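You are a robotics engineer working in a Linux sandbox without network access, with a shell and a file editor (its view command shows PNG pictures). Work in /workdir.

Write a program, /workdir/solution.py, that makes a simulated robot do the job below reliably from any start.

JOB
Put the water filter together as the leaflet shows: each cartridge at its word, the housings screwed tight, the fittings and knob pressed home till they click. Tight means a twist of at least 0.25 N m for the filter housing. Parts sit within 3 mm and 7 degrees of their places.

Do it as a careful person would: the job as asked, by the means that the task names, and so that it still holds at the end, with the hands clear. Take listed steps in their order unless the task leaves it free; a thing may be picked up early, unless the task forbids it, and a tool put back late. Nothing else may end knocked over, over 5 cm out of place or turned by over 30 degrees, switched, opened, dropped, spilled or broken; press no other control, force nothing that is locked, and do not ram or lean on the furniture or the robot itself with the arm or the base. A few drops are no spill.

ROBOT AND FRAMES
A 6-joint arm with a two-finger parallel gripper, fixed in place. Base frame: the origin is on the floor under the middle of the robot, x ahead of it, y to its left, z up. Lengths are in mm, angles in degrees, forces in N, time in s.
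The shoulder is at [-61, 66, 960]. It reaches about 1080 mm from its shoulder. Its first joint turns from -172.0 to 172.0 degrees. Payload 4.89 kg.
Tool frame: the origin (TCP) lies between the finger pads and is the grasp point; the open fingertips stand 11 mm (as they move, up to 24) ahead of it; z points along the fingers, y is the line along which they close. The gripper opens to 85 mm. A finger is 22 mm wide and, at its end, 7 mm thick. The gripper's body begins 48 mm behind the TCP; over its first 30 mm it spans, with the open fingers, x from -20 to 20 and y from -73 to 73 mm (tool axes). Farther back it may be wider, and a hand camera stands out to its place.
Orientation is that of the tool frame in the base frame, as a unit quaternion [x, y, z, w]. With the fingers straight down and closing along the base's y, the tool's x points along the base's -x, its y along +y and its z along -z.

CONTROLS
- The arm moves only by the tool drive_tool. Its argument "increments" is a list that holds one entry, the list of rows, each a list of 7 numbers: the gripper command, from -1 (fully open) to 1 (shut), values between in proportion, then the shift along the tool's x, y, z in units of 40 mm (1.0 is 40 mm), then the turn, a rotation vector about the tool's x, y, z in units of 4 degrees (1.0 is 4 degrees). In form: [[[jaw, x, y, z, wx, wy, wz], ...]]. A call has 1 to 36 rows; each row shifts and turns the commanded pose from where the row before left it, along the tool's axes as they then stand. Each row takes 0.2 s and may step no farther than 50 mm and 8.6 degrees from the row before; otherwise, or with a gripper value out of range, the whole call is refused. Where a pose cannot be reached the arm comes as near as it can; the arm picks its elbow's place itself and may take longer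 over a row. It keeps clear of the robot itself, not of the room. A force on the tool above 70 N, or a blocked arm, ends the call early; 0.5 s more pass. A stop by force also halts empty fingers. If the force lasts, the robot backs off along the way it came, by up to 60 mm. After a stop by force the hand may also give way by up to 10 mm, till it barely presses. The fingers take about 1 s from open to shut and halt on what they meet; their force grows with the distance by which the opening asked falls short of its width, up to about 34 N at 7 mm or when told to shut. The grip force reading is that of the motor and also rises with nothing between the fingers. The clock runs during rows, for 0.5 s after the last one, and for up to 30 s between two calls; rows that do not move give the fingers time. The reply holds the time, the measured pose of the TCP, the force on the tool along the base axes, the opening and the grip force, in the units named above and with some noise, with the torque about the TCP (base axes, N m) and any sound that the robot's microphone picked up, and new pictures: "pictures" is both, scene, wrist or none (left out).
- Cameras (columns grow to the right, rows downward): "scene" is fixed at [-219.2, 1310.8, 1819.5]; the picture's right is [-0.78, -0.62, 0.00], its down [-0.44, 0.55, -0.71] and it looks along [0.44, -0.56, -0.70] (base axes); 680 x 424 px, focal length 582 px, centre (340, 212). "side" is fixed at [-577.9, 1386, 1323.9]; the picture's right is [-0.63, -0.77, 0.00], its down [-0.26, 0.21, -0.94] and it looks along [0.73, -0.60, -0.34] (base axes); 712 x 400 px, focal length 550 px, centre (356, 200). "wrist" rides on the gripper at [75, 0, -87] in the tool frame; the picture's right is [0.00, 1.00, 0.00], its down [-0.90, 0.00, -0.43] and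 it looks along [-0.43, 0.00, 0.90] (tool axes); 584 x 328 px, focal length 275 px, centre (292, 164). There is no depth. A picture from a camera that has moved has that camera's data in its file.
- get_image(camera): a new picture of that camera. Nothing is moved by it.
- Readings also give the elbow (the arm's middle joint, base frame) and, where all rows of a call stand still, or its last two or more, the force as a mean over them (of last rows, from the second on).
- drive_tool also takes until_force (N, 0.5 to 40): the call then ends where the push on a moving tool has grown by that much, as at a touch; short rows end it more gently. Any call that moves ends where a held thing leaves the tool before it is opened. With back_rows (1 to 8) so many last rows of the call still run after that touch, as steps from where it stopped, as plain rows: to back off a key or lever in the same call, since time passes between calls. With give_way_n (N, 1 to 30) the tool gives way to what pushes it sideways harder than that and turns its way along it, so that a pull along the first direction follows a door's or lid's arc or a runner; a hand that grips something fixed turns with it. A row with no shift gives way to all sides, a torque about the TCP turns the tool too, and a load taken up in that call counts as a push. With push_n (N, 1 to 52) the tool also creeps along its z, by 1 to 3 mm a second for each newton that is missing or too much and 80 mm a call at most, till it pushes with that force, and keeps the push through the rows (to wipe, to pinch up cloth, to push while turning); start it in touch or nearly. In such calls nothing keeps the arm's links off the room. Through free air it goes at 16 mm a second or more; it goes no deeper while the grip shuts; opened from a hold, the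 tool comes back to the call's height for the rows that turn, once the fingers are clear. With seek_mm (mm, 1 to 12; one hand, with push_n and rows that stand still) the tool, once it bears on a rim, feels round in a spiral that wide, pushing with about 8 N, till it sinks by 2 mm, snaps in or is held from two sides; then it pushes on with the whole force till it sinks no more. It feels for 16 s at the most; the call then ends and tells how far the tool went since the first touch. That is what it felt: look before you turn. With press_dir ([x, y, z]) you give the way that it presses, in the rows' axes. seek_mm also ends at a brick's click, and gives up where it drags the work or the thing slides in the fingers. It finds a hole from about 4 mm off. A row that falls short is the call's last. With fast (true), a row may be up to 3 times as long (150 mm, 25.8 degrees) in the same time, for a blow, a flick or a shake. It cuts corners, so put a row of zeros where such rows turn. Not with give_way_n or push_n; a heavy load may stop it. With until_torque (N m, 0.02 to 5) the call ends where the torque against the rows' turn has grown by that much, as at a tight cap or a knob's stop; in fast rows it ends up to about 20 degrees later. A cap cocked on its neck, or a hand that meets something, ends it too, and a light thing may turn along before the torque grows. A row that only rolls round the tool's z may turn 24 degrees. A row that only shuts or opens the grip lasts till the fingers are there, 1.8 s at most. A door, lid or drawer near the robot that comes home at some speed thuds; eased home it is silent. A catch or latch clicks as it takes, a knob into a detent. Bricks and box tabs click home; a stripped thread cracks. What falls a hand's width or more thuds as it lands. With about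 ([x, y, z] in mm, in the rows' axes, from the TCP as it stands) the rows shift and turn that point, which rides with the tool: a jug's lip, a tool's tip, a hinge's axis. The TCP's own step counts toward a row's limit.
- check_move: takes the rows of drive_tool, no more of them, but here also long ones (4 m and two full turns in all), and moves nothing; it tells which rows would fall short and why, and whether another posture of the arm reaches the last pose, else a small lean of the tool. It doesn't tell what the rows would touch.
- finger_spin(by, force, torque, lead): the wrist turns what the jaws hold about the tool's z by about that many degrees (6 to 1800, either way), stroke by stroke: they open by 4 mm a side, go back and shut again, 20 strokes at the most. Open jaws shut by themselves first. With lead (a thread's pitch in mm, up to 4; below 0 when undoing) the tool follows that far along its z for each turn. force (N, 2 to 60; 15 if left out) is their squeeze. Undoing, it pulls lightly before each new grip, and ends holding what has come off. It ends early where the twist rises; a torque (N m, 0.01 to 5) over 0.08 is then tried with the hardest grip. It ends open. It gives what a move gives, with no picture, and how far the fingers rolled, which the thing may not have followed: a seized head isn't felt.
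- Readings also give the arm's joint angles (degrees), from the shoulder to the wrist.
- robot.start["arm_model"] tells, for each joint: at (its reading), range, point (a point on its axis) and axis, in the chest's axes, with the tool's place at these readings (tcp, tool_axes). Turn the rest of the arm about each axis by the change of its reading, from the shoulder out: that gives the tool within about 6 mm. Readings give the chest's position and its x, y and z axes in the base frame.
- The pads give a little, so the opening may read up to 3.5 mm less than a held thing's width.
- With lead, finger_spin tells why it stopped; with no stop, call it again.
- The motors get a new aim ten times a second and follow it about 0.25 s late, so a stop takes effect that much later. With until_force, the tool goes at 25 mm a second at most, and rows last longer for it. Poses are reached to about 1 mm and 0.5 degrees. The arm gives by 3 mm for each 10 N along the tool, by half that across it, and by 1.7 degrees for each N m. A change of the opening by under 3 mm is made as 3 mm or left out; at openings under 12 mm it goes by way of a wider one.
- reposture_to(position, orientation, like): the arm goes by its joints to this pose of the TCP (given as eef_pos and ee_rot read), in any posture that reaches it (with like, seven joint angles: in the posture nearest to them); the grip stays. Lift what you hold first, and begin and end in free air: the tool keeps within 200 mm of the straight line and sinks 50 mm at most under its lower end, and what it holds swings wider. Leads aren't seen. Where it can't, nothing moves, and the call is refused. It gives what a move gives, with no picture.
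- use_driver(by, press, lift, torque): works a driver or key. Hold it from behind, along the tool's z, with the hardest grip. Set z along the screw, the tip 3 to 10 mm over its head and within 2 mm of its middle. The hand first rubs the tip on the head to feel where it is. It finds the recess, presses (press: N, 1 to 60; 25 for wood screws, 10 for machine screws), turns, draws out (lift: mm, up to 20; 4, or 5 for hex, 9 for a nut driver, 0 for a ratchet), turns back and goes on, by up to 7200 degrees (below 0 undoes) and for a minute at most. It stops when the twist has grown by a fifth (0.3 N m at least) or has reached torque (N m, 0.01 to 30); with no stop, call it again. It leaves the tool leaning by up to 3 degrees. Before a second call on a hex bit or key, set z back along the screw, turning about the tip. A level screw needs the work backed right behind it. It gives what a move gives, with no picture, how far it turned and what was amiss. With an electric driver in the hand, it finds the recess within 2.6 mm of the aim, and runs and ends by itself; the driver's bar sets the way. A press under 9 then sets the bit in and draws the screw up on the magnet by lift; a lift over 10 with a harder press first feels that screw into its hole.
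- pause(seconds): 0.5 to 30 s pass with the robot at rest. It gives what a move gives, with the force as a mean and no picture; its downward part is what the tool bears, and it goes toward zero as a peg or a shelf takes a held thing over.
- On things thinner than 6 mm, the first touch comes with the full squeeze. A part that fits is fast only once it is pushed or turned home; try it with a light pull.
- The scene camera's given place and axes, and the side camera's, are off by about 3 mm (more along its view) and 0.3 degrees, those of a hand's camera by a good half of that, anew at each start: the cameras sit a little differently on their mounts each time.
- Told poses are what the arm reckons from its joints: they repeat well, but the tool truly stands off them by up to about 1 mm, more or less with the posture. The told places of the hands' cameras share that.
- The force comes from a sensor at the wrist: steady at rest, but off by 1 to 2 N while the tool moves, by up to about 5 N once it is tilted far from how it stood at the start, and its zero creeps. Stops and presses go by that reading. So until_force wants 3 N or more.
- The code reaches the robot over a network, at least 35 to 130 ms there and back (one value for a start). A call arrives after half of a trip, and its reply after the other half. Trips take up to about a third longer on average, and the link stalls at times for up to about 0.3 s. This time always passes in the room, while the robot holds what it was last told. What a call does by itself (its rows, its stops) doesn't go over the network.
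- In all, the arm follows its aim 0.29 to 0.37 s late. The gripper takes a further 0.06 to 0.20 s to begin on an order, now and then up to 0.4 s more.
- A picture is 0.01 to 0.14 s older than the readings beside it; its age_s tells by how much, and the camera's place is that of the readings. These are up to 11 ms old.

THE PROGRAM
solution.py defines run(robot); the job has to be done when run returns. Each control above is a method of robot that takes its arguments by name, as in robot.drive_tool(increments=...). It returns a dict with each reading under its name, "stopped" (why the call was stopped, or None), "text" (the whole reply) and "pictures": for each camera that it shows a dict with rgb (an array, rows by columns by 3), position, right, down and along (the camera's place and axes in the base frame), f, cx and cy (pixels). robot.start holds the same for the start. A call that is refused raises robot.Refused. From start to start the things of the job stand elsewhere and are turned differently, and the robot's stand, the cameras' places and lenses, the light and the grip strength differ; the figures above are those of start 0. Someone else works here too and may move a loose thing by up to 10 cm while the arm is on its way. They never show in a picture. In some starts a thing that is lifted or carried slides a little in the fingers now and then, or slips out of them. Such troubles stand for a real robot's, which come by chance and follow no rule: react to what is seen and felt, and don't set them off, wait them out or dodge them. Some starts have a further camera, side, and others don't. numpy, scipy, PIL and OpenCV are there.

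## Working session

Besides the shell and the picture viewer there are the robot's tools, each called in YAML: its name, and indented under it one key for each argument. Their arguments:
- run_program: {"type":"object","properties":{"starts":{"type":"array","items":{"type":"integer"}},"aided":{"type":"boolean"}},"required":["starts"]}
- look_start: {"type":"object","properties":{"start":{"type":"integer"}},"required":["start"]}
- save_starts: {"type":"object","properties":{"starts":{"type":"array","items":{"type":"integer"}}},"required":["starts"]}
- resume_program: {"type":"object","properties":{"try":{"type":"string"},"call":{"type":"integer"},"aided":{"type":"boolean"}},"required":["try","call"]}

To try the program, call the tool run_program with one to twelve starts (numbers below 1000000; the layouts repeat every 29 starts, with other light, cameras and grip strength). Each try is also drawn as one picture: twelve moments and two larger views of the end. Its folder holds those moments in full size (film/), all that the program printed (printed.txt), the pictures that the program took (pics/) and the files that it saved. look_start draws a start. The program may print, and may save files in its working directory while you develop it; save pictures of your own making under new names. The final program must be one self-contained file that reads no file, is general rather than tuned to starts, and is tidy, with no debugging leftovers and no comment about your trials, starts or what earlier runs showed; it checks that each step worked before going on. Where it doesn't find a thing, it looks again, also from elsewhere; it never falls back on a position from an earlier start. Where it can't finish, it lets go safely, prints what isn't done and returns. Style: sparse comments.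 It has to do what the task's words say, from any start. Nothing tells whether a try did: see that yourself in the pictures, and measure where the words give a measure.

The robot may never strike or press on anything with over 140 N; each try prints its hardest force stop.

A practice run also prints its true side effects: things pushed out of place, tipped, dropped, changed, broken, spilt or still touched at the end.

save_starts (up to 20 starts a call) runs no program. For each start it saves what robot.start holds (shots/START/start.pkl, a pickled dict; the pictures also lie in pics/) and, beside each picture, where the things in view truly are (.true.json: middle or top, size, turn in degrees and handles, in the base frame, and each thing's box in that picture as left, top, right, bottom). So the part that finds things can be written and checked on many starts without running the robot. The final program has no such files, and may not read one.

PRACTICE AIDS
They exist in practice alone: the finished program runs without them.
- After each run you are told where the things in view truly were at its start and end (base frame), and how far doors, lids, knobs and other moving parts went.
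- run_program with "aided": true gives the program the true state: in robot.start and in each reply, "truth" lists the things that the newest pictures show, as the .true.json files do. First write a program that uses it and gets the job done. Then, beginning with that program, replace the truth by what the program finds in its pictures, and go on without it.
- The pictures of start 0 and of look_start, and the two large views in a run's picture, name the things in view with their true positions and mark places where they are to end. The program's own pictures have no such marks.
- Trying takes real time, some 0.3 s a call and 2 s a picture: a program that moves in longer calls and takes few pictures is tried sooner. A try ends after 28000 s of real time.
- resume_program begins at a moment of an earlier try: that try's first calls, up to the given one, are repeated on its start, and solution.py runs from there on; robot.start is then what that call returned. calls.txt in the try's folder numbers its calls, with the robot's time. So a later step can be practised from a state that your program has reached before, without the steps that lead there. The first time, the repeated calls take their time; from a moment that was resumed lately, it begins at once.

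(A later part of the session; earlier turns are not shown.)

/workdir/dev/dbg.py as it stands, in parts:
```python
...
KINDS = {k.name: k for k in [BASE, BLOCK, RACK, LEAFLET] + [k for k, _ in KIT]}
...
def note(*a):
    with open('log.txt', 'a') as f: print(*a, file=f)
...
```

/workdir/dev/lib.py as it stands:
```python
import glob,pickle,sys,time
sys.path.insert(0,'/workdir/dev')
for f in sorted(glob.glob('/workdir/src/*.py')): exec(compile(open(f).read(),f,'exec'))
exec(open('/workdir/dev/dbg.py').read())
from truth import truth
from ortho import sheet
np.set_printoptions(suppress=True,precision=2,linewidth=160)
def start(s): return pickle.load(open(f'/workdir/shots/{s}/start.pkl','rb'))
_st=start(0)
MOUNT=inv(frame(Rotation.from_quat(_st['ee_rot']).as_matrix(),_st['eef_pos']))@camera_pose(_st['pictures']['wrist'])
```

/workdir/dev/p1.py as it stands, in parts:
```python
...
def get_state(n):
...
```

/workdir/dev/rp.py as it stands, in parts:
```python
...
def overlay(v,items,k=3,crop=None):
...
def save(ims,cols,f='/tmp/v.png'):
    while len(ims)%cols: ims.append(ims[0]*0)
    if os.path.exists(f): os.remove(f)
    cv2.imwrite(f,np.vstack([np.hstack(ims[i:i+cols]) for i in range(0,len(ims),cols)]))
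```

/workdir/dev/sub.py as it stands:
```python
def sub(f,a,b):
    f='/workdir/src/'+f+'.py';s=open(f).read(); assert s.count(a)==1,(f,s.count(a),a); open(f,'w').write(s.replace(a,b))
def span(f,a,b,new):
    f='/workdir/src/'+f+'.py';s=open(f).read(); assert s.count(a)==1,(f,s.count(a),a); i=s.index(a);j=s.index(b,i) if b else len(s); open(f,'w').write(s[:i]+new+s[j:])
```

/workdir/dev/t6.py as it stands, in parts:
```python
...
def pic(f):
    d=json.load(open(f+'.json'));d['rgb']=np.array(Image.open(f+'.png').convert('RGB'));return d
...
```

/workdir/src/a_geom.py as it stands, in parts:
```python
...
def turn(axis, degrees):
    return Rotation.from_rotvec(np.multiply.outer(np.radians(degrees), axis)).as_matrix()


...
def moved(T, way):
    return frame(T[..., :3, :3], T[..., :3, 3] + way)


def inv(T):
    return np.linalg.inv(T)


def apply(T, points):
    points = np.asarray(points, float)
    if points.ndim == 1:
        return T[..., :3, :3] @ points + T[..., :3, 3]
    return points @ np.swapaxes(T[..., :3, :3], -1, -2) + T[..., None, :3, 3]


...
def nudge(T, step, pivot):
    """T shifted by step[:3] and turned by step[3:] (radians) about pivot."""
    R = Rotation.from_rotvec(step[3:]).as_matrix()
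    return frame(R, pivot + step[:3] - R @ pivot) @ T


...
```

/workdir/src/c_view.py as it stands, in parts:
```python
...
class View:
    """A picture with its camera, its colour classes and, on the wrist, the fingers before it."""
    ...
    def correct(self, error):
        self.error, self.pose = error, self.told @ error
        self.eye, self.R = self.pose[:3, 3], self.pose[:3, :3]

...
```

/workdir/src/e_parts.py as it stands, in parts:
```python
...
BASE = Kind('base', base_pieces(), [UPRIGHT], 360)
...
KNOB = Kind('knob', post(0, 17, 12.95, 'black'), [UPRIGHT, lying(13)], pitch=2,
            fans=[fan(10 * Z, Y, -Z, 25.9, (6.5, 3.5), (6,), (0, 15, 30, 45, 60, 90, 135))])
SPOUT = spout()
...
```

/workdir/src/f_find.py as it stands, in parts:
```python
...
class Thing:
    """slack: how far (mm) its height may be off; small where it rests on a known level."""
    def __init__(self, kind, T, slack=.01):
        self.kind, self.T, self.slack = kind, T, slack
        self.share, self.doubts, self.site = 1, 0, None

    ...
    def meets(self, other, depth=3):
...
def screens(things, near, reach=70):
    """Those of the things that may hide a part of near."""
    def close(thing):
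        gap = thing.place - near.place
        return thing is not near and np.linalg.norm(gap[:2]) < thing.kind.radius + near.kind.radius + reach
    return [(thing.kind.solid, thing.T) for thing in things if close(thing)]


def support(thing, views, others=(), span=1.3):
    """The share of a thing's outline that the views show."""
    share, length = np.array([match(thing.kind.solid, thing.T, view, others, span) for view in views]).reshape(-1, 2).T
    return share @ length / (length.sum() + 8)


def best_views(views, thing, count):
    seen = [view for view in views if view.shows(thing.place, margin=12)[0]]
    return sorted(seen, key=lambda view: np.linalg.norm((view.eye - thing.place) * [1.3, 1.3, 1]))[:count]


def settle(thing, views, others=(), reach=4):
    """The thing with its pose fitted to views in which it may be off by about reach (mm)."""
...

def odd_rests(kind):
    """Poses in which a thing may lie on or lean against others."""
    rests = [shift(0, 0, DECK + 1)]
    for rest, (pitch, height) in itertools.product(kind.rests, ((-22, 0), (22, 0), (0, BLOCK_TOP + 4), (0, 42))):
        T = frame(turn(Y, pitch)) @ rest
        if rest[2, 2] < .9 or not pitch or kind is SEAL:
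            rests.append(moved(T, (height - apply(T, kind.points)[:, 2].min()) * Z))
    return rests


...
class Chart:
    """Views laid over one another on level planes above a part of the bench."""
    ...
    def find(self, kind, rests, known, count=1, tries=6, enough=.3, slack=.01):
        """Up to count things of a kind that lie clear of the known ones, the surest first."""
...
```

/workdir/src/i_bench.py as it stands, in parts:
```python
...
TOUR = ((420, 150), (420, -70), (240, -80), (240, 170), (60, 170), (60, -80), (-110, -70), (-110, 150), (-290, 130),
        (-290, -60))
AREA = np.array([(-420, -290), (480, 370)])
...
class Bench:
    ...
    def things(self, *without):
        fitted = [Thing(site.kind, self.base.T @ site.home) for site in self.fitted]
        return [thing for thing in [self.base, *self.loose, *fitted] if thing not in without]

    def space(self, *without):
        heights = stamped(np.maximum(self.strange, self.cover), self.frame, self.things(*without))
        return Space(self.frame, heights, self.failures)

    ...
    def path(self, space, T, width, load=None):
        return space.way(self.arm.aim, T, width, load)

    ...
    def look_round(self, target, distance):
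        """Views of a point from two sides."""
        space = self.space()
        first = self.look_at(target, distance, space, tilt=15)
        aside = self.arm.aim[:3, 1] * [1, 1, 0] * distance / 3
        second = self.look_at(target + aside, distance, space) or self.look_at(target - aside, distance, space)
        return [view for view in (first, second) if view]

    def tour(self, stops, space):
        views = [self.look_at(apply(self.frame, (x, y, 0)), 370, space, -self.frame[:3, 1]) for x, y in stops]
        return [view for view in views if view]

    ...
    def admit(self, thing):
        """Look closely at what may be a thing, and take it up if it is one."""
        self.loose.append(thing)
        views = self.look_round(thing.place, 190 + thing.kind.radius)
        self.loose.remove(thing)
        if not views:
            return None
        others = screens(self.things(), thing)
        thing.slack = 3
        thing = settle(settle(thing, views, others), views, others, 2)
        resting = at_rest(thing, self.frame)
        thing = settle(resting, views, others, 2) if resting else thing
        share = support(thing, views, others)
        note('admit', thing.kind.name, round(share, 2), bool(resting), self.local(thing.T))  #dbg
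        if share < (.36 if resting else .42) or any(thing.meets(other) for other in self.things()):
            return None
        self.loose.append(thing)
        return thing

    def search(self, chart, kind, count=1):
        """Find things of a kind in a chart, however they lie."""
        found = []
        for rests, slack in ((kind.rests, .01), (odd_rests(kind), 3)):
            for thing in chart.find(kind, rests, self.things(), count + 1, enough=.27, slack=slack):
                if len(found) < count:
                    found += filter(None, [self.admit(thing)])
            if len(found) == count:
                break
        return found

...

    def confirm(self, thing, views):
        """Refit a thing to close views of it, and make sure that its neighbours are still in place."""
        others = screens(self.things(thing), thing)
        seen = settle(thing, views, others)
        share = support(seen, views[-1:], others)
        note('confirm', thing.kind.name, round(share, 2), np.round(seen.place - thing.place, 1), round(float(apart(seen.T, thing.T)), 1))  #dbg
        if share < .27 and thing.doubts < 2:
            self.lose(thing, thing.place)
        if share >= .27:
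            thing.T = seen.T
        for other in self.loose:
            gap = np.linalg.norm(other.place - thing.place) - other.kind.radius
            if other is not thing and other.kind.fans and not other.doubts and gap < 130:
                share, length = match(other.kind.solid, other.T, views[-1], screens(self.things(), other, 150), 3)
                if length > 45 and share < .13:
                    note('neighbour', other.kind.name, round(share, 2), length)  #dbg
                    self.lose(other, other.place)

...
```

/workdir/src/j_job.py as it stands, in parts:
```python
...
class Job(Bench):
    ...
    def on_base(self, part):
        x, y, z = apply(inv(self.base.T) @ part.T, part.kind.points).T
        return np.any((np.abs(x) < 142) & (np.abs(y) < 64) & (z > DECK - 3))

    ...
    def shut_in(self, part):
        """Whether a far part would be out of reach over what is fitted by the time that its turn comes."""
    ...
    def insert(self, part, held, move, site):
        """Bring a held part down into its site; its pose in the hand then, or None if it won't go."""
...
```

```bash
cd /workdir; sed -n 1,270p src/j_job.py
```

```text
# ---------------------------------------------------------------- the job

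SEARCH = ((0, 0), (3, 0), (-3, 0), (0, 2.8), (0, -2.8), (0, 0), (6, 0), (-6, 0), (9, 0), (-9, 0))
TIGHT_TWIST = .3


def pinch(kind, held):
    """The point of the tool's frame about which a held part can pivot between the pads."""
    points = apply(held, kind.points)
    between_pads = points[(np.abs(points[:, 0]) < 11.5) & (np.abs(points[:, 2] - 4) < 20.5)]
    if not len(between_pads):
        return 14 * Z
    spread = np.abs(between_pads[:, 1])
    return between_pads[spread > spread.max() - 1].mean(0) * [1, 0, 1]


def sight_load(kind, held, view, others=()):
    """A held part's pose in the tool's frame, as a view shows it; it may have slid between the pads."""
    closing, pivot = view.tool[:3, 1], apply(view.tool, pinch(kind, held))
    ray = unit(pivot - view.eye)
    cross = np.cross(ray, closing)
    firm = weights(np.column_stack([ray, closing, cross]), (60, 20, 4), (4e3, 2e4, 4e3))

    def fitted(T):
        T = fit(kind.solid, T, [view], (2.5, 2, 1.5, 1.5), others, (T, pivot, firm))
        share, length = match(kind.solid, T, view, others)
        return share * min(length, 40) / 40, T

    share, T = fitted(view.tool @ held)
    # A slide along the line of sight doesn't show, so it is taken to be downward.
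    way = unit(Z - closing * closing[2])
    way = way if abs(way @ cross) > .45 else cross
    pads = frame(np.column_stack([way, np.cross(closing, way), closing]), pivot)
    turns, play = (np.arange(-20, 21, 1.), (-3, -1.5, 0, 1.5, 3)) if kind.radius > 27 else ((0,), (0,))
    slid = scan(kind.solid, view.tool @ held, [view], slides(pads, np.arange(-14, 14.1, .8), play, turns), others)
    slid_share, slid = fitted(fitted(slid)[1])
    note('load', kind.name, round(share, 2), delta(view.tool @ held, T, view.tool), 'slid', round(slid_share, 2), delta(view.tool @ held, slid, view.tool), 'SLID' * (slid_share > max(1.2 * share + .04, .25)))  #dbg
    if slid_share > max(1.2 * share + .04, .25):
        T = slid
    elif share < .15:
        return held
    return inv(view.tool) @ T


def leanings(T):
    """Moves that turn a part a little about its stem and let it lean as far as a port allows."""
    x, y = (a.ravel() for a in np.mgrid[-7:7.1:.7, -7:7.1:.7])
    leans = Rotation.from_rotvec(np.column_stack([x, y, 0 * x])[np.hypot(x, y) < 7.3], degrees=True).as_matrix()
    pivot = T @ shift(0, 0, 8)
    return (pivot @ frame(leans)[:, None] @ spin(np.arange(-2, 2.1)) @ inv(pivot)).reshape(-1, 4, 4)


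@functools.cache
def presses(kind):
    """Tool poses in a part's frame that bear on it from above."""
    if kind is SPOUT:
        corner = shift(11, 0, -tip_reach(8.8))
        grips = [(spin(way) @ frame(turn(Y, tilt) @ DOWN, (-1.5, 0, 32.1)) @ corner, 8.8, 0)
                 for way in (-30, -15, 0, 15, 30, 45, 60, 120, 150, 180) for tilt in (45, 52, 60)]
        return Grips([grip for grip in grips if takes(kind.solid, moved(grip[0], 2 * Z), grip[1])])
    grips = fan(kind.points[:, 2].max() * Z, Y, -Z, 50.5 if kind is SEAL else 0, (.5,), tilts=(0,))
    return Grips([(S @ G, *rest) for S in spin(np.arange(0, 180, 15)) for G, *rest in grips])


class Job(Bench):
    def __init__(self, robot):
        super().__init__(robot)
        self.steps = leaflet_steps()

    def misfit(self, part, site):
        """How a part stands off its site: sideways, upward, tilted and turned."""
        T = inv(self.base.T @ site.home) @ part.T
        repeat = 360 if part.kind.marked else part.kind.repeat
        turned = wrap(heading(T[:3, 0]) * 360 / repeat) * repeat / 360 if repeat else 0
        return np.hypot(*T[:2, 3]), T[2, 3], angle(T[:3, 2], Z), turned

    def sits(self, part, site):
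        aside, above, tilt, turned = self.misfit(part, site)
        high = {SEAL: 19, HOUSING: 3.5}.get(part.kind, 4.5 if part.kind in CARTRIDGES else 8)
        return (aside < 4 and above < high and tilt < (20 if part.kind is SEAL else 10)
                and abs(turned) < (20 if part.kind is SPOUT else 4.5))

    def on_base(self, part):
        x, y, z = apply(inv(self.base.T) @ part.T, part.kind.points).T
        return np.any((np.abs(x) < 142) & (np.abs(y) < 64) & (z > DECK - 3))

    def planner(self, part, *without):
        return Planner(self.space(part, *without), part, self.extent)

    def fail(self, pose):
        self.failures.append(pose)
        raise Changed

    def shut_in(self, part):
        """Whether a far part would be out of reach over what is fitted by the time that its turn comes."""
        if np.linalg.norm((part.place - HUB)[:2]) < 900:
            return False
        sites = [site for step in self.steps for site in step]
        last = max(i for i, site in enumerate(sites) if site.kind is part.kind)
        things = [thing for thing in self.things() if not thing.kind.fans]
        things += [Thing(site.kind, self.base.T @ site.home) for site in sites[:last]]
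        space = Space(self.frame, stamped(self.strange, self.frame, things))
        return Holds(space, part.kind, part.T, PICK).costs.min() > 16

    def choose(self, site):
        """The next thing to do for a site, or None."""
        for part in self.loose:
            if part.kind.fans and (part.kind is not site.kind and self.on_base(part) or self.shut_in(part)):
                if move := self.planner(part).aside():
                    return functools.partial(self.carry, part, move, site)
        if not any(part.kind is site.kind for part in self.loose) and not self.seek(site.kind):
            raise Stuck(f'no {site.kind.name} was found')
        parts = sorted((part for part in self.loose if part.kind is site.kind), key=lambda part: (
            not self.on_base(part), np.linalg.norm(part.place - apply(self.base.T, site.home[:3, 3]))))
        for part in parts:
            if move := self.planner(part).home(site, self.base.T):
                return functools.partial(self.carry, part, move, site)
        for part, other in itertools.product(parts, self.loose):
            gap = np.linalg.norm(other.place - part.place) - other.kind.radius - part.kind.radius
            if other is not part and other.kind.fans and gap < 70 and self.planner(part, other).home(site, self.base.T):
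                if move := self.planner(other).aside():
                    return functools.partial(self.carry, other, move, site)
        for part in parts:
            if drag := self.planner(part).drag():
                return functools.partial(self.drag, part, *drag)
        return None

    def sight_loose(self, part, views):
        """Refit a part to views on the way to it, and give up the plan if it isn't where it was."""
        planned = Thing(part.kind, part.T)
        if part.site is None:
            self.confirm(part, views)
        else:
            self.still_seated(part, part.site, views[-1])
        if part.kind.marked and (T := read_dial(part.T, views[-1])) is not None:
            part.T = T
        if np.linalg.norm(part.place - planned.place) > 4 or apart(part.T, planned.T) > 7:
            raise Changed

    def drag(self, part, pose, way):
        """Slide a part over the bench under the shut fingertips."""
        arm, hold = self.arm, inv(part.T) @ pose
        view = self.travel(self.space(), backed(pose, 60), 0)
        if view is None:
            self.fail(pose)
        self.sight_loose(part, [view])
        arm.line(backed(part.T @ hold, -6), 4, loaded=True, until_force=5)
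        arm.line(moved(arm.aim, way), 3, loaded=True, push_n=8)
        note('drag', part.kind.name, way, arm.reply['text'])  #dbg
        arm.line(backed(arm.aim, 60), 12)
        self.failures.append(pose)
        self.lose(part, part.place + way)

    def pick(self, part, move):
        """Grip a part; its pose in the tool's frame."""
        arm, kind = self.arm, part.kind
        space, near = self.space(), standoff(kind, move.hold, move.width)
        views = []
        for back in (near + 60, near):
            pose = backed(part.T @ move.hold, back)
            if back > near and not space.free(pose, move.gape, SNUG)[0]:
                continue
            if views:
                arm.line(pose, 20, look=True)
            views.append(self.view() if views else self.travel(space, pose, move.gape))
            if views[-1] is None:
                self.fail(part.T @ move.hold)
            self.sight_loose(part, views if part.slack > .1 else views[-1:])
        pose = part.T @ move.hold
        arm.line(pose, 5, until_force=6)
        short = np.linalg.norm(arm.pose[:3, 3] - pose[:3, 3])
        if short < 3.5:
            if arm.stopped:
                arm.line(moved(arm.aim, 1.2 * Z))
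            arm.grip(0, look=True, loaded=True)
        note('pick', kind.name, 'short', round(short, 1), arm.stopped, 'opening', arm.opening, move.width, 'F', arm.force)  #dbg
        if short >= 3.5 or not -4.5 < arm.opening - move.width < 3.5:
            arm.grip(move.gape)
            arm.line(backed(arm.aim, near), 10)
            self.failures.append(pose)
            self.lose(part, part.place)
        view, held, part.site = self.view(), inv(arm.pose) @ part.T, None
        part.doubts = 0
        held[1, 3] = inv(move.hold)[1, 3]
        T = view.tool @ held
        prior = level(T, apply(view.tool, 14 * Z), max(part.slack, .1))
        prior[2][:] += weights(np.eye(3), (5, 5, 5), (3e3, 3e3, 3e3))
        others = screens(self.things(part), part)
        seen = fit(kind.solid, T, [view], (3, 2.5, 2, 1.5, 1.5), others, prior)
        share = support(Thing(kind, seen), [view], others)
        note('held', round(share, 2), delta(T, seen, view.tool))  #dbg
        return inv(view.tool) @ seen if share > .25 else held

    def carrying(self, part, width):
        """Make sure that the part is still in the hand."""
        arm = self.arm
        if arm.opening < width - 4.5 or 'left the tool' in (arm.stopped or ''):
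            note('dropped', arm.stopped, arm.opening, arm.heard)  #dbg
            near = arm.pose[:3, 3]
            arm.grip(max(width + 10, 30))
            self.lose(part, near)

    def bring(self, part, held, width, target):
        """Carry the part to the pose target; a view from there, or None if there is no way."""
        space, pose = self.space(part), target @ inv(held)
        path = self.path(space, pose, width, apply(held, part.kind.solid.skin(7)))
        if path is None or not space.free(pose, width, TIGHT)[0]:
            return None
        arrived = self.arm.follow(path, look=True)
        self.carrying(part, width)
        note('bring', arrived, len(path), self.arm.stopped, self.arm.opening)  #dbg
        return self.view() if arrived else None

    def lower(self, pose, width, part):
        """Go down to a pose, or till something is touched."""
        arm = self.arm
        slow = moved(pose, 18 * Z)
        steps = [*between(arm.aim, slow, 5)] if arm.aim[2, 3] > slow[2, 3] else []
        arm.follow(steps + [*between(steps[-1] if steps else arm.aim, pose, 2.2)], loaded=True, until_force=5.5)
        self.carrying(part, width)

    def let_go(self, part, held):
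        """Open, draw back, and take a view of the part."""
        arm = self.arm
        width = arm.opening + 6.5
        arm.grip(width, loaded=True)
        near = standoff(part.kind, inv(held), width)
        far = backed(arm.aim, near + 50)
        steps = [arm.aim, *between(arm.aim, backed(arm.aim, near), 9)]
        if self.space(part).free(far, width, SNUG)[0]:
            steps += [*between(steps[-1], far, 25)]
        arm.follow(steps, look=True)
        return self.view()

    def lay(self, part, held, width, target):
        """Put a held part down on the bench."""
        view = self.bring(part, held, width, moved(target, 15 * Z))
        if view:
            held = sight_load(part.kind, held, view)
            self.lower(moved(target, -2 * Z) @ inv(held), width, part)
        else:
            self.lower(moved(self.arm.aim, (TABLE - self.arm.aim[2, 3]) * Z), width, part)
        part.T = self.arm.pose @ held
        view = self.let_go(part, held)
        resting = at_rest(part, self.frame)
        part.T, part.slack, part.doubts = (resting or part).T, .01 if resting else 3, 0
        self.confirm(part, [view])

    def enter(self, part, width, home, drop):
        """Lower a held part towards the tool pose home, feeling its way down a chamfer. Whether it went in."""
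        arm, free = self.arm, self.arm.force
        for _ in range(5):
            self.lower(moved(home, (drop - 3.5) * Z), width, part)
            height = arm.pose[2, 3] - home[2, 3]
            if height < drop + 3.5:
                note('in', round(height, 1), arm.stopped, arm.force - free, arm.heard)  #dbg
                return True
            arm.follow([moved(arm.aim, -3.2 * Z)] * 3, loaded=True)
            push, sunk = (arm.force - free) * [1, 1, 0], height - (arm.pose[2, 3] - home[2, 3])
            note('feel', round(height, 1), 'sunk', round(sunk, 1), arm.force - free)  #dbg
            if np.linalg.norm(push) < 2 and sunk < 1:
                break
            home = moved(home, unit(push) * min(np.linalg.norm(push) / 3, 1.1))
            arm.line(moved(home, (height - sunk - 1) * Z), loaded=True)
        return False

    def insert(self, part, held, move, site):
        """Bring a held part down into its site; its pose in the hand then, or None if it won't go."""
```

```bash
cd /workdir; sed -n 271,530p src/j_job.py
```

```text
        arm, kind, width = self.arm, part.kind, move.width
        local, spot = inv(self.base.T) @ move.target, site.home[:3, 3]
        view = self.bring(part, held, width, moved(move.target, (site.mouth + 14) * Z))
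        for along, aside in SEARCH:
            if view is None:
                return None
            held = sight_load(kind, held, view)
            base = self.sight_base(view, spot, [(kind.solid, view.tool @ held)])
            if base is None:
                self.base_lost = True
                return None
            home = base @ local @ inv(held)
            if not self.space(part).free(moved(home, (site.drop + 3) * Z), width + 5, TIGHT, 0)[0]:
                note('no room')  #dbg
                return None
            sideways = unit(home[:3, 1] * [1, 1, 0])
            home = moved(home, aside * sideways + along * np.cross(sideways, Z))
            note('insert', kind.name, along, aside)  #dbg
            arm.line(moved(home, (site.mouth + 6) * Z), 10)
            if self.enter(part, width, home, site.drop):
                return held
            arm.line(moved(arm.aim, max(home[2, 3] + site.mouth + 9 - arm.aim[2, 3], 7) * Z), 6, look=True, loaded=True)
            view = self.view()
        return None

    def sight_seated(self, part, site, views):
        """Refit a part that should be in its site; whether it shows there."""
        kind, others = part.kind, screens(self.things(part), part)
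        base = self.sight_base(views[-1], site.home[:3, 3], [(kind.solid, part.T)])
        base = self.base.T if base is None else base
        T = frame(turn(Z, heading(part.T[:3, 0])), apply(base, site.home[:3, 3]))
        if kind is SPOUT:
            starts = [(S, leanings(S)) for S in moved(T, Z) @ spin(np.arange(-16, 17, 4))]
        else:
            starts = [(T, moved(np.eye(4), np.outer(np.arange(-1, min(site.mouth, 18), .7), Z)))]
        firm = weights(np.eye(3), (40, 40, 40 if kind is SPOUT else 3), (1e4, 1e4, 30))
        fits = []
        for T, moves in starts:
            T = scan(kind.solid, T, views, moves, others)
            T = fit(kind.solid, T, views, (3, 2.5, 2, 1.5, 1.5), others, (T, T[:3, 3], firm))
            fits.append((support(Thing(kind, T), views, others), T))
        share, T = max(fits, key=lambda option: option[0])
        if kind.marked and (dial := read_dial(T, views[-1])) is not None:
            T = dial
        note('seated', kind.name, round(share, 2), len(views), np.round(self.misfit(Thing(kind, self.base.T @ inv(base) @ T), site), 1))  #dbg
        if share < .23:
            return False
        part.T, part.slack, part.site = self.base.T @ inv(base) @ T, 1, site
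        return True

    def check_seated(self, part, site, view):
        """Make sure that a part stands in its site. One view doesn't tell the spout's lean from its turn."""
        if part.kind is not SPOUT and self.sight_seated(part, site, [view]):
            return
        views = [view] * (part.kind is SPOUT) + self.look_round(part.place, 170 + part.kind.radius)
        if not views or not self.sight_seated(part, site, views):
            self.lose(part, part.place)

    def still_seated(self, part, site, view):
        """Refit a part that was seen in its site, and look again if it no longer shows there."""
        if part.kind is SPOUT:
            before = self.base.T
            self.sight_base(view, site.home[:3, 3], [(SPOUT.solid, part.T)])
            part.T = self.base.T @ inv(before) @ part.T
            shown = support(part, [view], screens(self.things(), part), 3) > .2
        else:
            shown = self.sight_seated(part, site, [view])
        if not shown and not part.doubts:
            part.doubts = 1
            self.check_seated(part, site, view)
            raise Changed

    def push(self, pose, forces, give=4):
        """Bear down from about a pose, harder each time, till something clicks. Whether it did."""
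        arm = self.arm
        arm.heard.clear()
        for force in forces:
            arm.line(moved(pose, -(force / 2.4 + give) * Z), 1.5, loaded=True, until_force=force)
            note('press', force, np.round(arm.pose[:3, 3] - pose[:3, 3], 1), arm.stopped, arm.force, arm.heard)  #dbg
            if arm.heard:
                return 'pop' not in arm.heard[-1]
        return False

    def carry(self, part, move, site):
        note('CARRY', part.kind.name, self.local(part.T), 'to', self.local(move.target), 'seated' if move.seated else 'aside', 'cost', round(move.cost, 1), 'gape', move.gape, 'tilts', np.round([angle((T @ move.hold)[:3, 2], -Z) for T in (part.T, move.target)]))  #dbg
        held = self.pick(part, move)
        origin = self.arm.pose @ held
        if not move.seated:
            return self.lay(part, held, move.width, move.target)
        self.base_lost = False
        seated = self.insert(part, held, move, site)
        if seated is None:
            self.failures.append(move.target @ move.hold)
            self.lay(part, held, move.width, origin)
            if self.base_lost:
                self.refind_base(self.look_round(self.base.place, 340))
            return None
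        part.T = self.arm.pose @ seated
        part.T = moved(part.T, -self.misfit(part, site)[1] * Z)
        if part.kind is SPOUT and abs(self.misfit(part, site)[3]) < 4 and np.hypot(*(move.hold @ (0, 0, 18, 1))[:2]) < 27:
            # Let go before its click, the spout would lean and roll round a little.
            if self.space(part).free(moved(self.arm.pose, -6 * Z), move.width, TIGHT)[0]:
                site.clicked = self.push(self.arm.pose, (28,), 2)
        return self.check_seated(part, site, self.let_go(part, seated))

    def press(self, part, site, forces):
        """Bear on a part from above till it clicks. The spout is held by its tube and set straight first."""
        arm, kind, grips = self.arm, part.kind, presses(part.kind)
        spare, turned = (12, self.misfit(part, site)[3]) if kind is SPOUT else (0, 0)
        space, home = self.space(part), self.base.T @ site.home
        tiers = [(margins, spare, dislike) for margins, _, dislike in PLACE]
        holds = Holds(space, kind, home @ spin(turned), tiers, grips)
        costs = holds.costs + .1 * effort(arm.aim, holds.poses)
        if turned:
            costs += Holds(space, kind, home, tiers, grips).costs
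        if not np.isfinite(costs.min()):
            raise Stuck(f'there is no room to press the {kind.name}')
        pose, width = holds.poses[costs.argmin()], grips.widths[0]
        view = self.travel(self.space(), backed(pose, 65), width + spare)
        if view is None:
            self.fail(pose)
        self.still_seated(part, site, view)
        if not self.sits(part, site):
            raise Changed
        pose, home = self.base.T @ site.home @ inv(home) @ pose, self.base.T @ site.home
        lift = (max(self.misfit(part, site)[1], 0) + 5) * Z
        if kind is SPOUT:
            along_pads = unit(np.cross(pose[:3, 1], Z))
            lean = along_pads * (along_pads @ (apply(part.T, 38 * Z) - apply(home, 38 * Z)))
            arm.line(moved(pose, lift + lean), 5, until_force=6)
            arm.grip(0, loaded=True)
            pose, part.T = home @ spin(-turned) @ inv(home) @ pose, home
        arm.line(moved(pose, lift), 20, loaded=kind is SPOUT)
        clicked = self.push(pose, forces, 6)
        above = moved(pose, lift)
        arm.follow([width + spare, *between(arm.aim, above, 6), *between(above, backed(above, 60), 12)], look=True)
        self.check_seated(part, site, self.view())
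        return clicked

    def screw(self, part, site):
        """Turn a housing down its neck, stroke by stroke, till it is tight."""
        arm, width = self.arm, HOUSING.grips.widths[0]

        def pose(turned):
            top = apply(self.base.T @ site.home, (97.5 - 21 + tip_reach(width) - min(turned / 180, 6)) * Z)
            return frame(turn(Z, Posture(frame(DOWN, top)).angles[0] + 160) @ DOWN, top)

        def stroke(degrees, step, **options):
            before = Posture(arm.pose).angles[3]
            rows = int(np.ceil(abs(degrees) / step))
            arm.follow([*(arm.aim @ spin(np.arange(1, rows + 1) * degrees / rows))], **options)
            return np.round(arm.reply['joint angles'][-1], 1), before

        view = self.travel(self.space(), backed(pose(0), 40), width + 14)
        if view is None:
            raise Changed
        self.still_seated(part, site, view)
        if not self.sits(part, site):
            raise Changed
        turned, tight = 0, False
        while not tight and turned < 1600:
            arm.line(pose(turned), 5, until_force=8)
            arm.follow([0, backed(arm.aim, -1.2)], loaded=True)
            zero, start = arm.moment[2], Posture(arm.pose).angles[3]
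            if abs(arm.opening - width) > 4:
                break
            quick = np.clip(900 - turned, 0, 320)
            if quick:
                stroke(quick, 23, loaded=True, until_torque=.16)
            if not arm.stopped and quick < 320:
                stroke(320 - quick, 4, loaded=True, until_torque=TIGHT_TWIST)
            tight = bool(arm.stopped)
            if tight:
                note('stopped', arm.stopped, round(start - Posture(arm.pose).angles[3]), round(arm.moment[2] - zero, 2), arm.force, arm.heard)  #dbg
                for _ in range(12):
                    if arm.moment[2] - zero > TIGHT_TWIST + .04 or Posture(arm.aim).angles[3] < -166:
                        break
                    stroke(3, 3, loaded=True)
                tight = arm.moment[2] - zero > TIGHT_TWIST
            done = start - Posture(arm.pose).angles[3]
            turned += done
            note('stroke', round(turned), round(arm.moment[2] - zero, 2), arm.force, arm.opening, arm.heard)  #dbg
            arm.grip(width + 11, loaded=True)
            if not tight:
                stroke(-done, 23)
        arm.grip(width + 11)
        arm.line(backed(arm.aim, 70), 15, look=True)
        site.home = moved(site.home, -6 * Z)
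        self.check_seated(part, site, self.view())
        if not tight:
            site.home = moved(site.home, 6 * Z)
        return tight

    def finish(self, part, site):
        """Whether a part that sits in its site is now home."""
        if part.kind is HOUSING:
            return self.screw(part, site)
        if part.kind is SEAL and (self.misfit(part, site)[1] > 2.5 or self.misfit(part, site)[2] > 5):
            self.press(part, site, (7,))
        elif part.kind is LINK:
            self.press(part, site, (34,))
        elif part.kind is not SEAL and part.kind not in CARTRIDGES and not site.clicked:
            site.clicked = self.press(part, site, (26, 34, 40))
            site.presses += 1
            if not site.clicked and site.presses < 3:
                return False
        aside, above, tilt, turned = self.misfit(part, site)
        return above < 3 and tilt < 7 and abs(turned) < 6

    def work_on(self, sites):
        """One move or one finishing touch for a step's open sites."""
        for site in sites:
            for part in self.loose:
                if part.kind is site.kind and self.sits(part, site):
                    if self.finish(part, site):
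                        self.loose.remove(part)
                        self.fitted.append(site)
                        note('DONE', site.kind.name, self.arm.reply['t'])  #dbg
                        checkpoint(self)  #dbg
                    return
        for site in sites:
            if action := self.choose(site):
                action()
                return
        raise Stuck(f'the {sites[0].kind.name} lies where it cannot be gripped')

    def assemble(self):
        if self.base is None:  #dbg
            self.survey()  #dbg
            checkpoint(self)  #dbg
            if STOP_AFTER_SURVEY: return  #dbg
        self.extent = [Thing(thing.kind, thing.T) for thing in self.things()]
        for step in self.steps:
            for _ in range(8 * len(step) + 4):
                if sites := [site for site in step if site not in self.fitted]:
                    with contextlib.suppress(Changed):
                        self.work_on(sites)
            for site in step:
                if site not in self.fitted:
                    raise Stuck(f'the {site.kind.name} did not go home')

    def withdraw(self):
        self.arm.line(moved(self.arm.aim, max(TABLE + 260 - self.arm.aim[2, 3], 20) * Z), 25)


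def run(robot):
    job = Job(robot)
    restore(job)  #dbg
    try:
        job.assemble()
    except Stuck as reason:
        print('Stopped:', reason)
    job.withdraw()
    left = [site.kind.name for step in job.steps for site in step if site not in job.fitted]
    print('Not done: ' + ', '.join(left) if left else 'The water filter is assembled.')
```

```bash
cd /workdir; cat dev/p13.py; cat dev/rp.py; cat dev/q2.py; cat dev/lg.sh; cat dev/vw.py; ls runs | tail -50 | tr '\n' ' '; ls dev/states | tr '\n' ' '
```

```text
from p1 import *
import rp
p='/workdir/runs/020_start75';d=get_state(75);B=d['base']
V=[View(pic(f[:-5]),MOUNT) for f in sorted(glob.glob(p+'/pics/*_wrist.json'))[1:13]]
for v in V: v.correct(d['error'])
known=[Thing(BASE,B)]+[Thing(KINDS[n],T) for n,T,s in d['loose'] if n not in('knob','spout')]
ch=Chart(V,B,*AREA)
for rests,sl in ((SPOUT.rests,.01),(SPOUT.rests,3),(odd_rests(SPOUT),3)):
    f=ch.find(SPOUT,rests,known,1,slack=sl,enough=.2);print([(round(t.share,2),(inv(B)@t.T)[:3,2:].T.round(2)) for t in f],Chart.log[:6])
    if f: last=f[0]
ims=[rp.overlay(v,[(SPOUT.solid,last.T,(0,0,255))],3,(480,300)) for v in best_views(V,last,4)];rp.save(ims,2)
for kn in (known,known+[last]):
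    f=ch.find(KNOB,KNOB.rests,kn,2,enough=.2);print([(round(t.share,2),apply(inv(B),t.place).round()) for t in f],Chart.log[:8])
from t6 import *
import re
class Run:
    def __init__(s,run,start,state=0):
        s.d=f'/workdir/runs/{run}_start{start}/'
        s.files=sorted((f[:-4] for f in glob.glob(s.d+'pics/*_wrist.png')),key=lambda f:int(f.split('/')[-1].split('_')[0]))
        s.st=pickle.load(open(s.d+'state%02d.pkl'%state,'rb')); s.base=s.st['base']
        s.log=open(s.d+'log.txt').read().split('\n')
        s.map={};j=0
        for l in s.log:
            m=re.match(r'view (\d+) \[(.*)\]',l)
            if m:
                t=np.array(m[2].split(),float)
                while np.linalg.norm((camera_pose(json.load(open(s.files[j]+'.json')))@inv(MOUNT))[:3,3]-t)>6: j+=1
                s.map[int(m[1])]=j;j+=1
    def view(s,i,w=30):
        v=View(pic(s.files[s.map[i]]),MOUNT,w); v.correct(s.st['error']); return v
def overlay(v,items,k=3,crop=None):
    im=cv2.resize(v.rgb,None,fx=k,fy=k,interpolation=cv2.INTER_CUBIC)[...,::-1].copy(); pts=[]
    for solid,T,col in items:
        e=Outline(v,solid,T); pts.append(e.uv)
        for u in e.uv: cv2.circle(im,tuple(((u+.5)*k-.5).round().astype(int)),1,col,-1)
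    if crop:
        c=((np.vstack(pts).min(0)+np.vstack(pts).max(0))/2*k).astype(int); w,h=crop
        x=int(np.clip(c[0]-w//2,0,im.shape[1]-w));y=int(np.clip(c[1]-h//2,0,im.shape[0]-h)); im=im[y:y+h,x:x+w]
    return im
def save(ims,cols,f='/tmp/v.png'):
    while len(ims)%cols: ims.append(ims[0]*0)
    if os.path.exists(f): os.remove(f)
    cv2.imwrite(f,np.vstack([np.hstack(ims[i:i+cols]) for i in range(0,len(ims),cols)]))
from rp import *
note=print
import lib
lib.note=print
class A: pass
def job_of(r):
    j=Job.__new__(Job); j.steps=leaflet_steps(); j.failures=[]; j.cover=0; load(j,r.st); return j
if __name__=='__main__':
  ims=[]
  for st,idx,yaw in ((73,(157,158,159,160,162),0),):
    r=Run('023',st,15); j=job_of(r); site=j.steps[-1][0]
    part=[t for t in j.loose if t.kind is SPOUT][0]; 
    for i in idx:
        part.T=j.base.T@site.home@spin(yaw); t=time.time(); v=r.view(i,9 if i==157 else 27)
        j.sight_seated(part,site,v); print(i,round(time.time()-t,2),(inv(j.base.T)@part.T)[:3,2])
  for st in (63,66):
    r=Run('023',st,15); j=job_of(r); site=j.steps[-1][0]
    part=[t for t in j.loose if t.kind is SPOUT][0]
    k=[n for n,l in enumerate(r.log) if l.startswith('seated spout')][0]
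    i0=int([l for l in r.log[:k] if l.startswith('view')][-1].split()[1])
    for i in range(i0,i0+4):
        part.T=j.base.T@site.home@spin(-45 if st==66 else 0); v=r.view(i,27)
        j.sight_seated(part,site,v); print(i,(inv(j.base.T)@part.T)[:3,2]); ims.append(overlay(v,[(SPOUT.solid,part.T,(0,0,255))],2,(400,400)))
  save(ims,4)
#!/bin/bash
# compact log: lg.sh run start [from-pattern]
f=/workdir/runs/$1_start$2/log.txt
sed -n "/${3:-.}/,\$p" $f | grep -v '^view\|^checkpoint' | sed -e 's/stopped in row \([0-9]*\): the force on the tool changed by as much as was asked; the commanded pose now lies on the row.s line, as far along as the tool got/F@\1/' -e "s/array(//g; s/'//g; s/  */ /g; s/\[ /[/g" | cut -c1-${W:-170}
from rp import *
r=Run(sys.argv[1],sys.argv[2]);k=float(sys.argv[4]);ims=[]
for i in sys.argv[5:]:
    im=cv2.resize(pic(r.files[r.map[int(i)]])['rgb'][...,::-1],None,fx=k,fy=k,interpolation=cv2.INTER_AREA if k<1 else cv2.INTER_CUBIC).copy();cv2.putText(im,i,(3,14),0,.5,(0,255,255),1);ims.append(im)
save(ims,int(sys.argv[3]))
017_start38 017_start41 017_start43 017_start45 017_start49 017_start50 017_start54 017_start56 018_start60 018_start61 018_start63 018_start66 019_start61 020_start61 020_start68 020_start69 020_start71 020_start73 020_start75 020_start76 020_start77 020_start80 020_start81 020_start82 020_start84 021_start76 022_start60 022_start63 023_start60 023_start63 023_start66 023_start73 024_start60 024_start63 024_start66 024_start73 024_start81 025_start63 025_start66 025_start68 025_start73 025_start81 025_start84 026_start63 026_start66 026_start68 026_start69 026_start73 026_start81 026_start84 29.pkl 30.pkl 33.pkl 35.pkl 36.pkl 38.pkl 41.pkl 43.pkl 45.pkl 49.pkl 50.pkl 54.pkl 56.pkl 60.pkl 61.pkl 63.pkl 66.pkl 68.pkl 69.pkl 71.pkl 73.pkl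 75.pkl 80.pkl 81.pkl 82.pkl 84.pkl 
```

```bash
cd /workdir; dev/lg.sh 020 75 | head -40; for s in 76 77; do echo == $s; dev/lg.sh 020 $s | head; done; dev/lg.sh 021 76 | head -20; dev/lg.sh 017 43 | head -20; cat dev/t6.py | head -30; cat dev/p1.py
```

```text
survey [(leaf, 1.0), (bloc, 0.67), (rack, 0.44), (hous, 0.74), (hous, 0.66), (hous, 0.58), (mine, 0.44), (carb, 0.69), (silt, 0.76), (seal, 0.77), (seal, 0.76), (seal, 0.
== 76
travel cut t: 5.5
eef_pos: [52.3, -484.0, 1216.2]
ee_rot: [0.0, 1.0, 0.0, 0.0]
ft_force: [-0.4, 0.1, -0.7]
moment: [-0.01, -0.06, 0.01]
opening: 85.1
grasp_force: 0.0
joint angles: [-107.0, -2.7, 0.0, 81.8, 79.2, 90.0, -107.0]
elbow: [73.1, 17.1, 1384.9]
out of reach, approached as far as the arm can: row 12 (row 12: the arm would meet the robots body; short by 8.0 mm and 0.0 degrees)
== 77
from lib import *
import json
from PIL import Image
def pic(f):
    d=json.load(open(f+'.json'));d['rgb']=np.array(Image.open(f+'.png').convert('RGB'));return d
if __name__=='__main__':
    p=pic('runs/018_start61/pics/000_wrist');v=View(p,MOUNT);B=find_base([View(pic('runs/018_start61/pics/'+n)) for n in ('000_scene','000_side')])
    sp=Space(B,np.maximum(first_heights(B),np.clip((cell_places()[1] - 110) * 2.5, 175, 420)).astype('f'))
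    poses,tilts=lookouts(MOUNT,apply(B,(420,150,0)),370)
    cost=effort(v.tool,poses)+.35*tilts+.15*angle(poses[:,:3,0]*[1,1,0],-B[:3,1]);o=np.argsort(cost)[:300];o=o[sp.free(poses[o],85,WIDE)]
    path=np.array(sp.route(v.tool,poses[o[0]],85));P=Posture(path)
    print(np.c_[path[:,:3,3],P.angles,P.span,P.run])
    print(View(pic('runs/018_start61/pics/001_wrist'),MOUNT).tool,path[-1])
from v3 import *
from t6 import pic
import os
def state_from_survey(n):
    d,V,B,E=cal(n);loose=find_leaflet(V[:10],B);ch=Chart(V[:10],B,*AREA);base=Thing(BASE,B)
    for kind,count in [(BLOCK,1),(RACK,1),*KIT]:
        f_=ch.find(kind,kind.rests[:2],[base]+loose,count,enough=.35)
        if len(f_)<count or (kind is SPOUT and n in(50,56)):
            f_=Chart(V,B,*AREA).find(kind,odd_rests(kind)+kind.rests,[base]+loose,count,slack=3);print('odd',n,kind.name,[(t.share,apply(inv(B),t.place)) for t in f_])
        loose+=f_
    H=strange_heights(V[:10]+[View(pic(os.path.dirname(SURV[n])+'/pics/000_scene'))],B,[base]+loose,True)
    return dict(error=E,base=B,frame=B,strange=H[::4,::4].copy(),aim=V[9].tool,loose=[(t.kind.name,t.T,t.slack) for t in loose],fitted=[])
def state_from_pics(p):
    V=[View(pic(f[:-5]),MOUNT) for f in sorted(glob.glob(p+'/pics/*_wrist.json'))[1:13]];S=View(pic(p+'/pics/000_scene'))
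    B=find_base(V[3:7]);B=fit(BASE.solid,B,V,(8,8,6,6,5,4,4,3,3,2,2,1.5,1.5),prior=level(B),camera=True)
    loose=find_leaflet(V,B);ch=Chart(V,B,*AREA);base=Thing(BASE,B)
    for kind,count in [(BLOCK,1),(RACK,1),*KIT]:
        f_=ch.find(kind,kind.rests[:2],[base]+loose,count,enough=.35)
        if len(f_)<count:
            f_+=ch.find(kind,odd_rests(kind)+kind.rests,[base]+loose+f_,count-len(f_),slack=3);print('odd',p,kind.name,[(t.share,apply(inv(B),t.place)) for t in f_])
        loose+=f_
    print(p,[(t.kind.name[:4],round(float(t.share),2)) for t in loose if t.share<.5])
    H=strange_heights(V+[S],B,[base]+loose,True)
    return dict(error=V[0].error,base=B,frame=B,strange=H[::4,::4].copy(),aim=V[9].tool,loose=[(t.kind.name,t.T,t.slack) for t in loose],fitted=[])
def get_state(n):
    f=f'/workdir/dev/states/{n}.pkl';os.makedirs('/workdir/dev/states',exist_ok=True)
    if not os.path.exists(f):
        g=sorted(glob.glob(f'/workdir/runs/*_start{n}/state00.pkl'))
        if g and g[-1]>'/workdir/runs/022': d=pickle.load(open(g[-1],'rb'))
        elif n in SURV: d=state_from_survey(n)
        else: d=state_from_pics([p for p in sorted(glob.glob(f'/workdir/runs/*_start{n}')) if len(glob.glob(p+'/pics/*'))>20][-1])
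        pickle.dump(d,open(f,'wb'))
    return pickle.load(open(f,'rb'))
class Dummy:
    start=start(0)
def plan_all(n,verbose=False):
    d=get_state(n);job=Job(Dummy);load(job,d);job.arm.aim=d['aim'];job.extent=[Thing(t.kind,t.T) for t in job.things()]
    job.seek=lambda k:None;out=[];t0=time.time();moves=0
    for step in job.steps:
        for _ in range(12):
            sites=[s for s in step if s not in job.fitted]
            if not sites: break
            t1=time.time()
            for site in sites:
                try: c=job.choose(site)
                except Stuck: c=None
                if c: break
            else: out.append('FAIL '+sites[0].kind.name);print(n,n%29,' '.join(out),flush=True);return job
            moves+=1
            if c.func==job.drag:
                part,pose,way=c.args;part.T=moved(part.T,way);out.append(f'DRAG {part.kind.name[:4]} {way.round()}');verbose and print(out[-1],flush=True);continue
            part,m,_=c.args;near=standoff(part.kind,m.hold,m.width)
            p=job.path(job.space(),backed(part.T@m.hold,near),m.gape)
            til=[int(angle((T@m.hold)[:3,2],-Z)) for T in (part.T,m.target)]
            part.T=m.target;job.arm.aim=backed(part.T@m.hold,near);dt=time.time()-t1
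            fin=job.sits(part,site) and part.kind is site.kind
            if m.cost>13 or not fin or p is None or verbose: out.append(f"{part.kind.name[:4]}{'' if fin else '>port' if m.seated else '>table'}({m.cost:.0f},{til[0]}/{til[1]},w{m.width:.0f}{',%.0fs'%dt if dt>4 else ''}){'' if p else 'NOPATH'}")
            if verbose: print(out[-1],flush=True)
            if fin:
                if part.kind is HOUSING: site.home=moved(site.home,-6*Z)
                elif part.kind not in CARTRIDGES:
                    sp=7 if part.kind is SPOUT else 0
                    h=Holds(job.space(part),part.kind,job.base.T@site.home,[(a,sp,c) for a,_,c in PLACE],presses(part.kind))
                    if h.costs.min()>4 and part.kind is not SEAL: out.append(f'press {part.kind.name} {h.costs.min():.0f}')
                job.loose.remove(part);job.fitted.append(site)
        else: out.append('LOOP')
    print(n,n%29,' '.join(out),'| %d moves %.0fs'%(moves,time.time()-t0),flush=True);return job
if __name__=='__main__':
    for n in eval(sys.argv[1]): plan_all(n,len(sys.argv)>2)sed: can't read /workdir/runs/021_start76/log.txt: No such file or directory
sed: can't read /workdir/runs/017_start43/log.txt: No such file or directory
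```

```bash
cd /workdir; grep -v '^view' runs/020_start75/log.txt | cut -c1-400 | head -30; ls runs/020_start75 runs/020_start75/pics | head -40; ls runs/021_start76 runs/020_start77; cat runs/021_start76/printed.txt | tail; cat runs/020_start77/printed.txt | tail -5
```

```text
survey [('leaf', 1.0), ('bloc', 0.67), ('rack', 0.44), ('hous', 0.74), ('hous', 0.66), ('hous', 0.58), ('mine', 0.44), ('carb', 0.69), ('silt', 0.76), ('seal', 0.77), ('seal', 0.76), ('seal', 0.74), ('link', 0.7), ('link', 0.65), ('elbo', 0.77), ('stop', 0.75), ('gaug', 0.64), ('spou', 0.33)]
runs/020_start75:
log.txt
pics
printed.txt
solution.py

runs/020_start75/pics:
000_scene.json
000_scene.png
000_side.json
000_side.png
000_wrist.json
000_wrist.png
001_wrist.json
001_wrist.png
002_wrist.json
002_wrist.png
004_wrist.json
004_wrist.png
005_wrist.json
005_wrist.png
006_wrist.json
006_wrist.png
008_wrist.json
008_wrist.png
009_wrist.json
009_wrist.png
010_wrist.json
010_wrist.png
012_wrist.json
012_wrist.png
013_wrist.json
013_wrist.png
014_wrist.json
014_wrist.png
016_wrist.json
016_wrist.png
runs/020_start77:
log.txt
pics
printed.txt
solution.py

runs/021_start76:
calls.txt
film
film.png
mast.pkl
pics
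printed.txt
solution.py
{'stopped': None, 'text': "would fall short: row 16, 17, 18, 19, 20, 21, 22, 23, 24, 25, 26, 27, 28, 29, 30 (row 16: the arm would meet the robot's body; short by 6.0 mm and 1.0 degrees; no clear posture reaches the last pose from here)", 'would fall short': "row 16, 17, 18, 19, 20, 21, 22, 23, 24, 25, 26, 27, 28, 29, 30 (row 16: the arm would meet the robot's body; short by 6.0 mm and 1.0 degrees; no clear posture reaches the last pose from here)", 'pictures': {}}
{'stopped': None, 'text': "would fall short: row 15, 16, 17, 18, 19, 20, 21, 22, 23, 24, 25, 26, 27, 28, 29, 30 (row 15: the arm would meet the robot's body; short by 15.0 mm and 1.0 degrees; no clear posture reaches the last pose from here)", 'would fall short': "row 15, 16, 17, 18, 19, 20, 21, 22, 23, 24, 25, 26, 27, 28, 29, 30 (row 15: the arm would meet the robot's body; short by 15.0 mm and 1.0 degrees; no clear posture reaches the last pose from here)", 'pictures': {}}
```

```bash
cd /workdir; cat > /tmp/ed.py <<'E'
import sys; sys.path.insert(0,'/workdir/dev')
from sub import *
sub('f_find','''def odd_rests(kind):''','''def tipped(thing):
    """The thing tipped to each side in turn, with its lowest point as high as it was."""
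    low = apply(thing.T, thing.kind.points)[:, 2].min()
    for way, degrees in itertools.product(range(0, 360, 60), (10, 20)):
        T = nudge(thing.T, np.r_[0, 0, 0, np.radians(degrees) * turn(Z, way) @ X], thing.place)
        yield Thing(thing.kind, moved(T, (low - apply(T, thing.kind.points)[:, 2].min()) * Z), thing.slack)


def odd_rests(kind):''')
sub('f_find','''        self.share, self.doubts, self.site = 1, 0, None''','''        self.share, self.doubts, self.site, self.laid = 1, 0, None, False''')
sub('i_bench','''        thing = settle(settle(thing, views, others), views, others, 2)
        resting''','''        fits = [settle(settle(thing, views, others), views, others, 2)]
        if support(fits[0], views, others) < .55:
            fits += [settle(settle(start, views, others), views, others, 2) for start in tipped(thing)]
        thing = max(fits, key=lambda fitted: support(fitted, views, others) + .04 * (fitted is fits[0]))
        resting''')
sub('i_bench','(.36 if resting else .42)','(.38 if resting else .43)')
span('i_bench','    def search(self','    def confirm(','''    def search(self, chart, kind, count=1, mirages=()):
        """Find things of a kind in a chart, however they lie, but not where mirages of them are."""
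        found, mirages = [], list(mirages)
        for rests, slack in ((kind.rests, .01), (odd_rests(kind), 3)):
            for thing in chart.find(kind, rests, self.things() + mirages, count + 1, enough=.27, slack=slack):
                if len(found) < count:
                    found += filter(None, [self.admit(thing)])
            if len(found) == count:
                break
        return found

    def seek(self, kind, near=None, mirages=()):
        """Find a thing that has gone astray: near a point, else anywhere on the bench."""
        note('seek', kind.name, near)  #dbg
        self.cover = 100 if kind.radius > 40 else 45
        try:
            found = []
            if near is not None:
                centre = apply(inv(self.frame), near) * [1, 1, 0]
                views = self.look_round(apply(self.frame, centre), 340)
                low, high = np.clip([centre[:2] - 190, centre[:2] + 190], *AREA)
                found = self.search(Chart(views, self.frame, low, high), kind, 1, mirages) if views else []
            for offset in ((0, 0), (-45, 40)):
                if not found:
                    views = self.tour(np.add(TOUR, offset), self.space())
                    found = self.search(Chart(views, self.frame, *AREA), kind, 1, mirages)
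            return found[0] if found else None
        finally:
            self.cover = 0

    def lose(self, thing, near):
        self.loose.remove(thing)
        found = self.seek(thing.kind, near, [thing] if thing.doubts > 2 else [])
        if found:
            found.doubts = thing.doubts + (np.linalg.norm(found.place - thing.place) < 6)
        raise Changed

''')
sub('j_job','''    def choose(self, site):
        """The next thing to do for a site, or None."""
        for part in self.loose:
            if part.kind.fans and (part.kind is not site.kind and self.on_base(part) or self.shut_in(part)):
''','''    def hinders(self, part, site):
        """Whether a part lies on the base, or may lie on the part that a site needs."""
        wanted = [other for other in self.loose if other.kind is site.kind]
        leans = part.slack > .1 and not part.laid and (not wanted or any(part.meets(other, -6) for other in wanted))
        return part.kind is not site.kind and (leans or self.on_base(part))

    def choose(self, site):
        """The next thing to do for a site, or None."""
        for part in self.loose:
            if part.kind.fans and (self.hinders(part, site) or self.shut_in(part)):
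''')
sub('j_job','''        part.T, part.slack, part.doubts = (resting or part).T, .01 if resting else 3, 0
''','''        part.T, part.slack, part.doubts, part.laid = (resting or part).T, .01 if resting else 3, 0, True
''')
E
python /tmp/ed.py; cat dev/lib.py | head -20; cat > dev/p14.py <<'E'
from p1 import *
import rp
p='/workdir/runs/020_start75';d=get_state(75);B=d['base']
V=[View(pic(f[:-5]),MOUNT) for f in sorted(glob.glob(p+'/pics/*_wrist.json'))[1:13]]
for v in V: v.correct(d['error'])
known=[Thing(BASE,B)]+[Thing(KINDS[n],T) for n,T,s in d['loose'] if n not in('knob','spout')]
ch=Chart(V,B,*AREA)
f=ch.find(SPOUT,SPOUT.rests,known,4,enough=.15)
ims=[]
for t in f:
    vs=best_views(V,t,2);o=screens(known,t);t.slack=3;t0=time.time()
    fits=[settle(settle(s,vs,o),vs,o,2) for s in [t,*tipped(t)]]
    sc=[support(x,vs,o) for x in fits];print(apply(inv(B),t.place).round(),np.round(sc,2),time.time()-t0)
    b=fits[np.argmax(sc)]
    ims+=[rp.overlay(v,[(SPOUT.solid,b.T,(0,0,255))],3,(480,300)) for v in vs]
    if max(sc)>.43:
        k=ch.find(KNOB,KNOB.rests,known+[b],2,enough=.2);print([(round(t.share,2),apply(inv(B),t.place).round(),b.meets(t,-6)) for t in k],Chart.log[:8])
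rp.save(ims,2)
E
cd dev; OMP_NUM_THREADS=1 python p14.py
```

```text
import glob,pickle,sys,time
sys.path.insert(0,'/workdir/dev')
for f in sorted(glob.glob('/workdir/src/*.py')): exec(compile(open(f).read(),f,'exec'))
exec(open('/workdir/dev/dbg.py').read())
from truth import truth
from ortho import sheet
np.set_printoptions(suppress=True,precision=2,linewidth=160)
def start(s): return pickle.load(open(f'/workdir/shots/{s}/start.pkl','rb'))
_st=start(0)
MOUNT=inv(frame(Rotation.from_quat(_st['ee_rot']).as_matrix(),_st['eef_pos']))@camera_pose(_st['pictures']['wrist'])
[ 77. 149.   8.] [0.31 0.3  0.25 0.31 0.3  0.34 0.32 0.31 0.31 0.26 0.31 0.3  0.3 ] 2.225789785385132
[ 184. -180.    8.] [0.47 0.46 0.36 0.46 0.43 0.47 0.39 0.37 0.35 0.43 0.28 0.42 0.45] 2.445861577987671
[(np.float64(0.35), array([-141., -135.,    8.]), False), (np.float64(0.28), array([  43., -174.,    8.]), False)] [(np.float64(0.19), 0.78, array([  -8., -163.,    9.])), (np.float64(0.17), 0.74, array([  -5., -165.,   13.])), (np.float64(0.25), 0.7, array([ -92., -147.,   13.])), (np.float64(0.24), 0.69, array([ -92., -146.,    8.])), (np.float64(0.18), 0.68, array([  27., -170.,    8.])), (np.float64(0.2), 0.67, array([ -38., -157.,    8.])), (np.float64(0.17), 0.66, array([ -39., -159.,   13.])), (np.float64(0.28), 0.66, array([  43., -174.,    8.]))]
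[153. 147.   8.] [0.34 0.3  0.32 0.36 0.31 0.34 0.35 0.31 0.27 0.31 0.31 0.3  0.27] 2.5694661140441895
[185. 145.   8.] [0.31 0.28 0.3  0.31 0.28 0.34 0.25 0.32 0.27 0.35 0.26 0.29 0.31] 2.567396402359009
```

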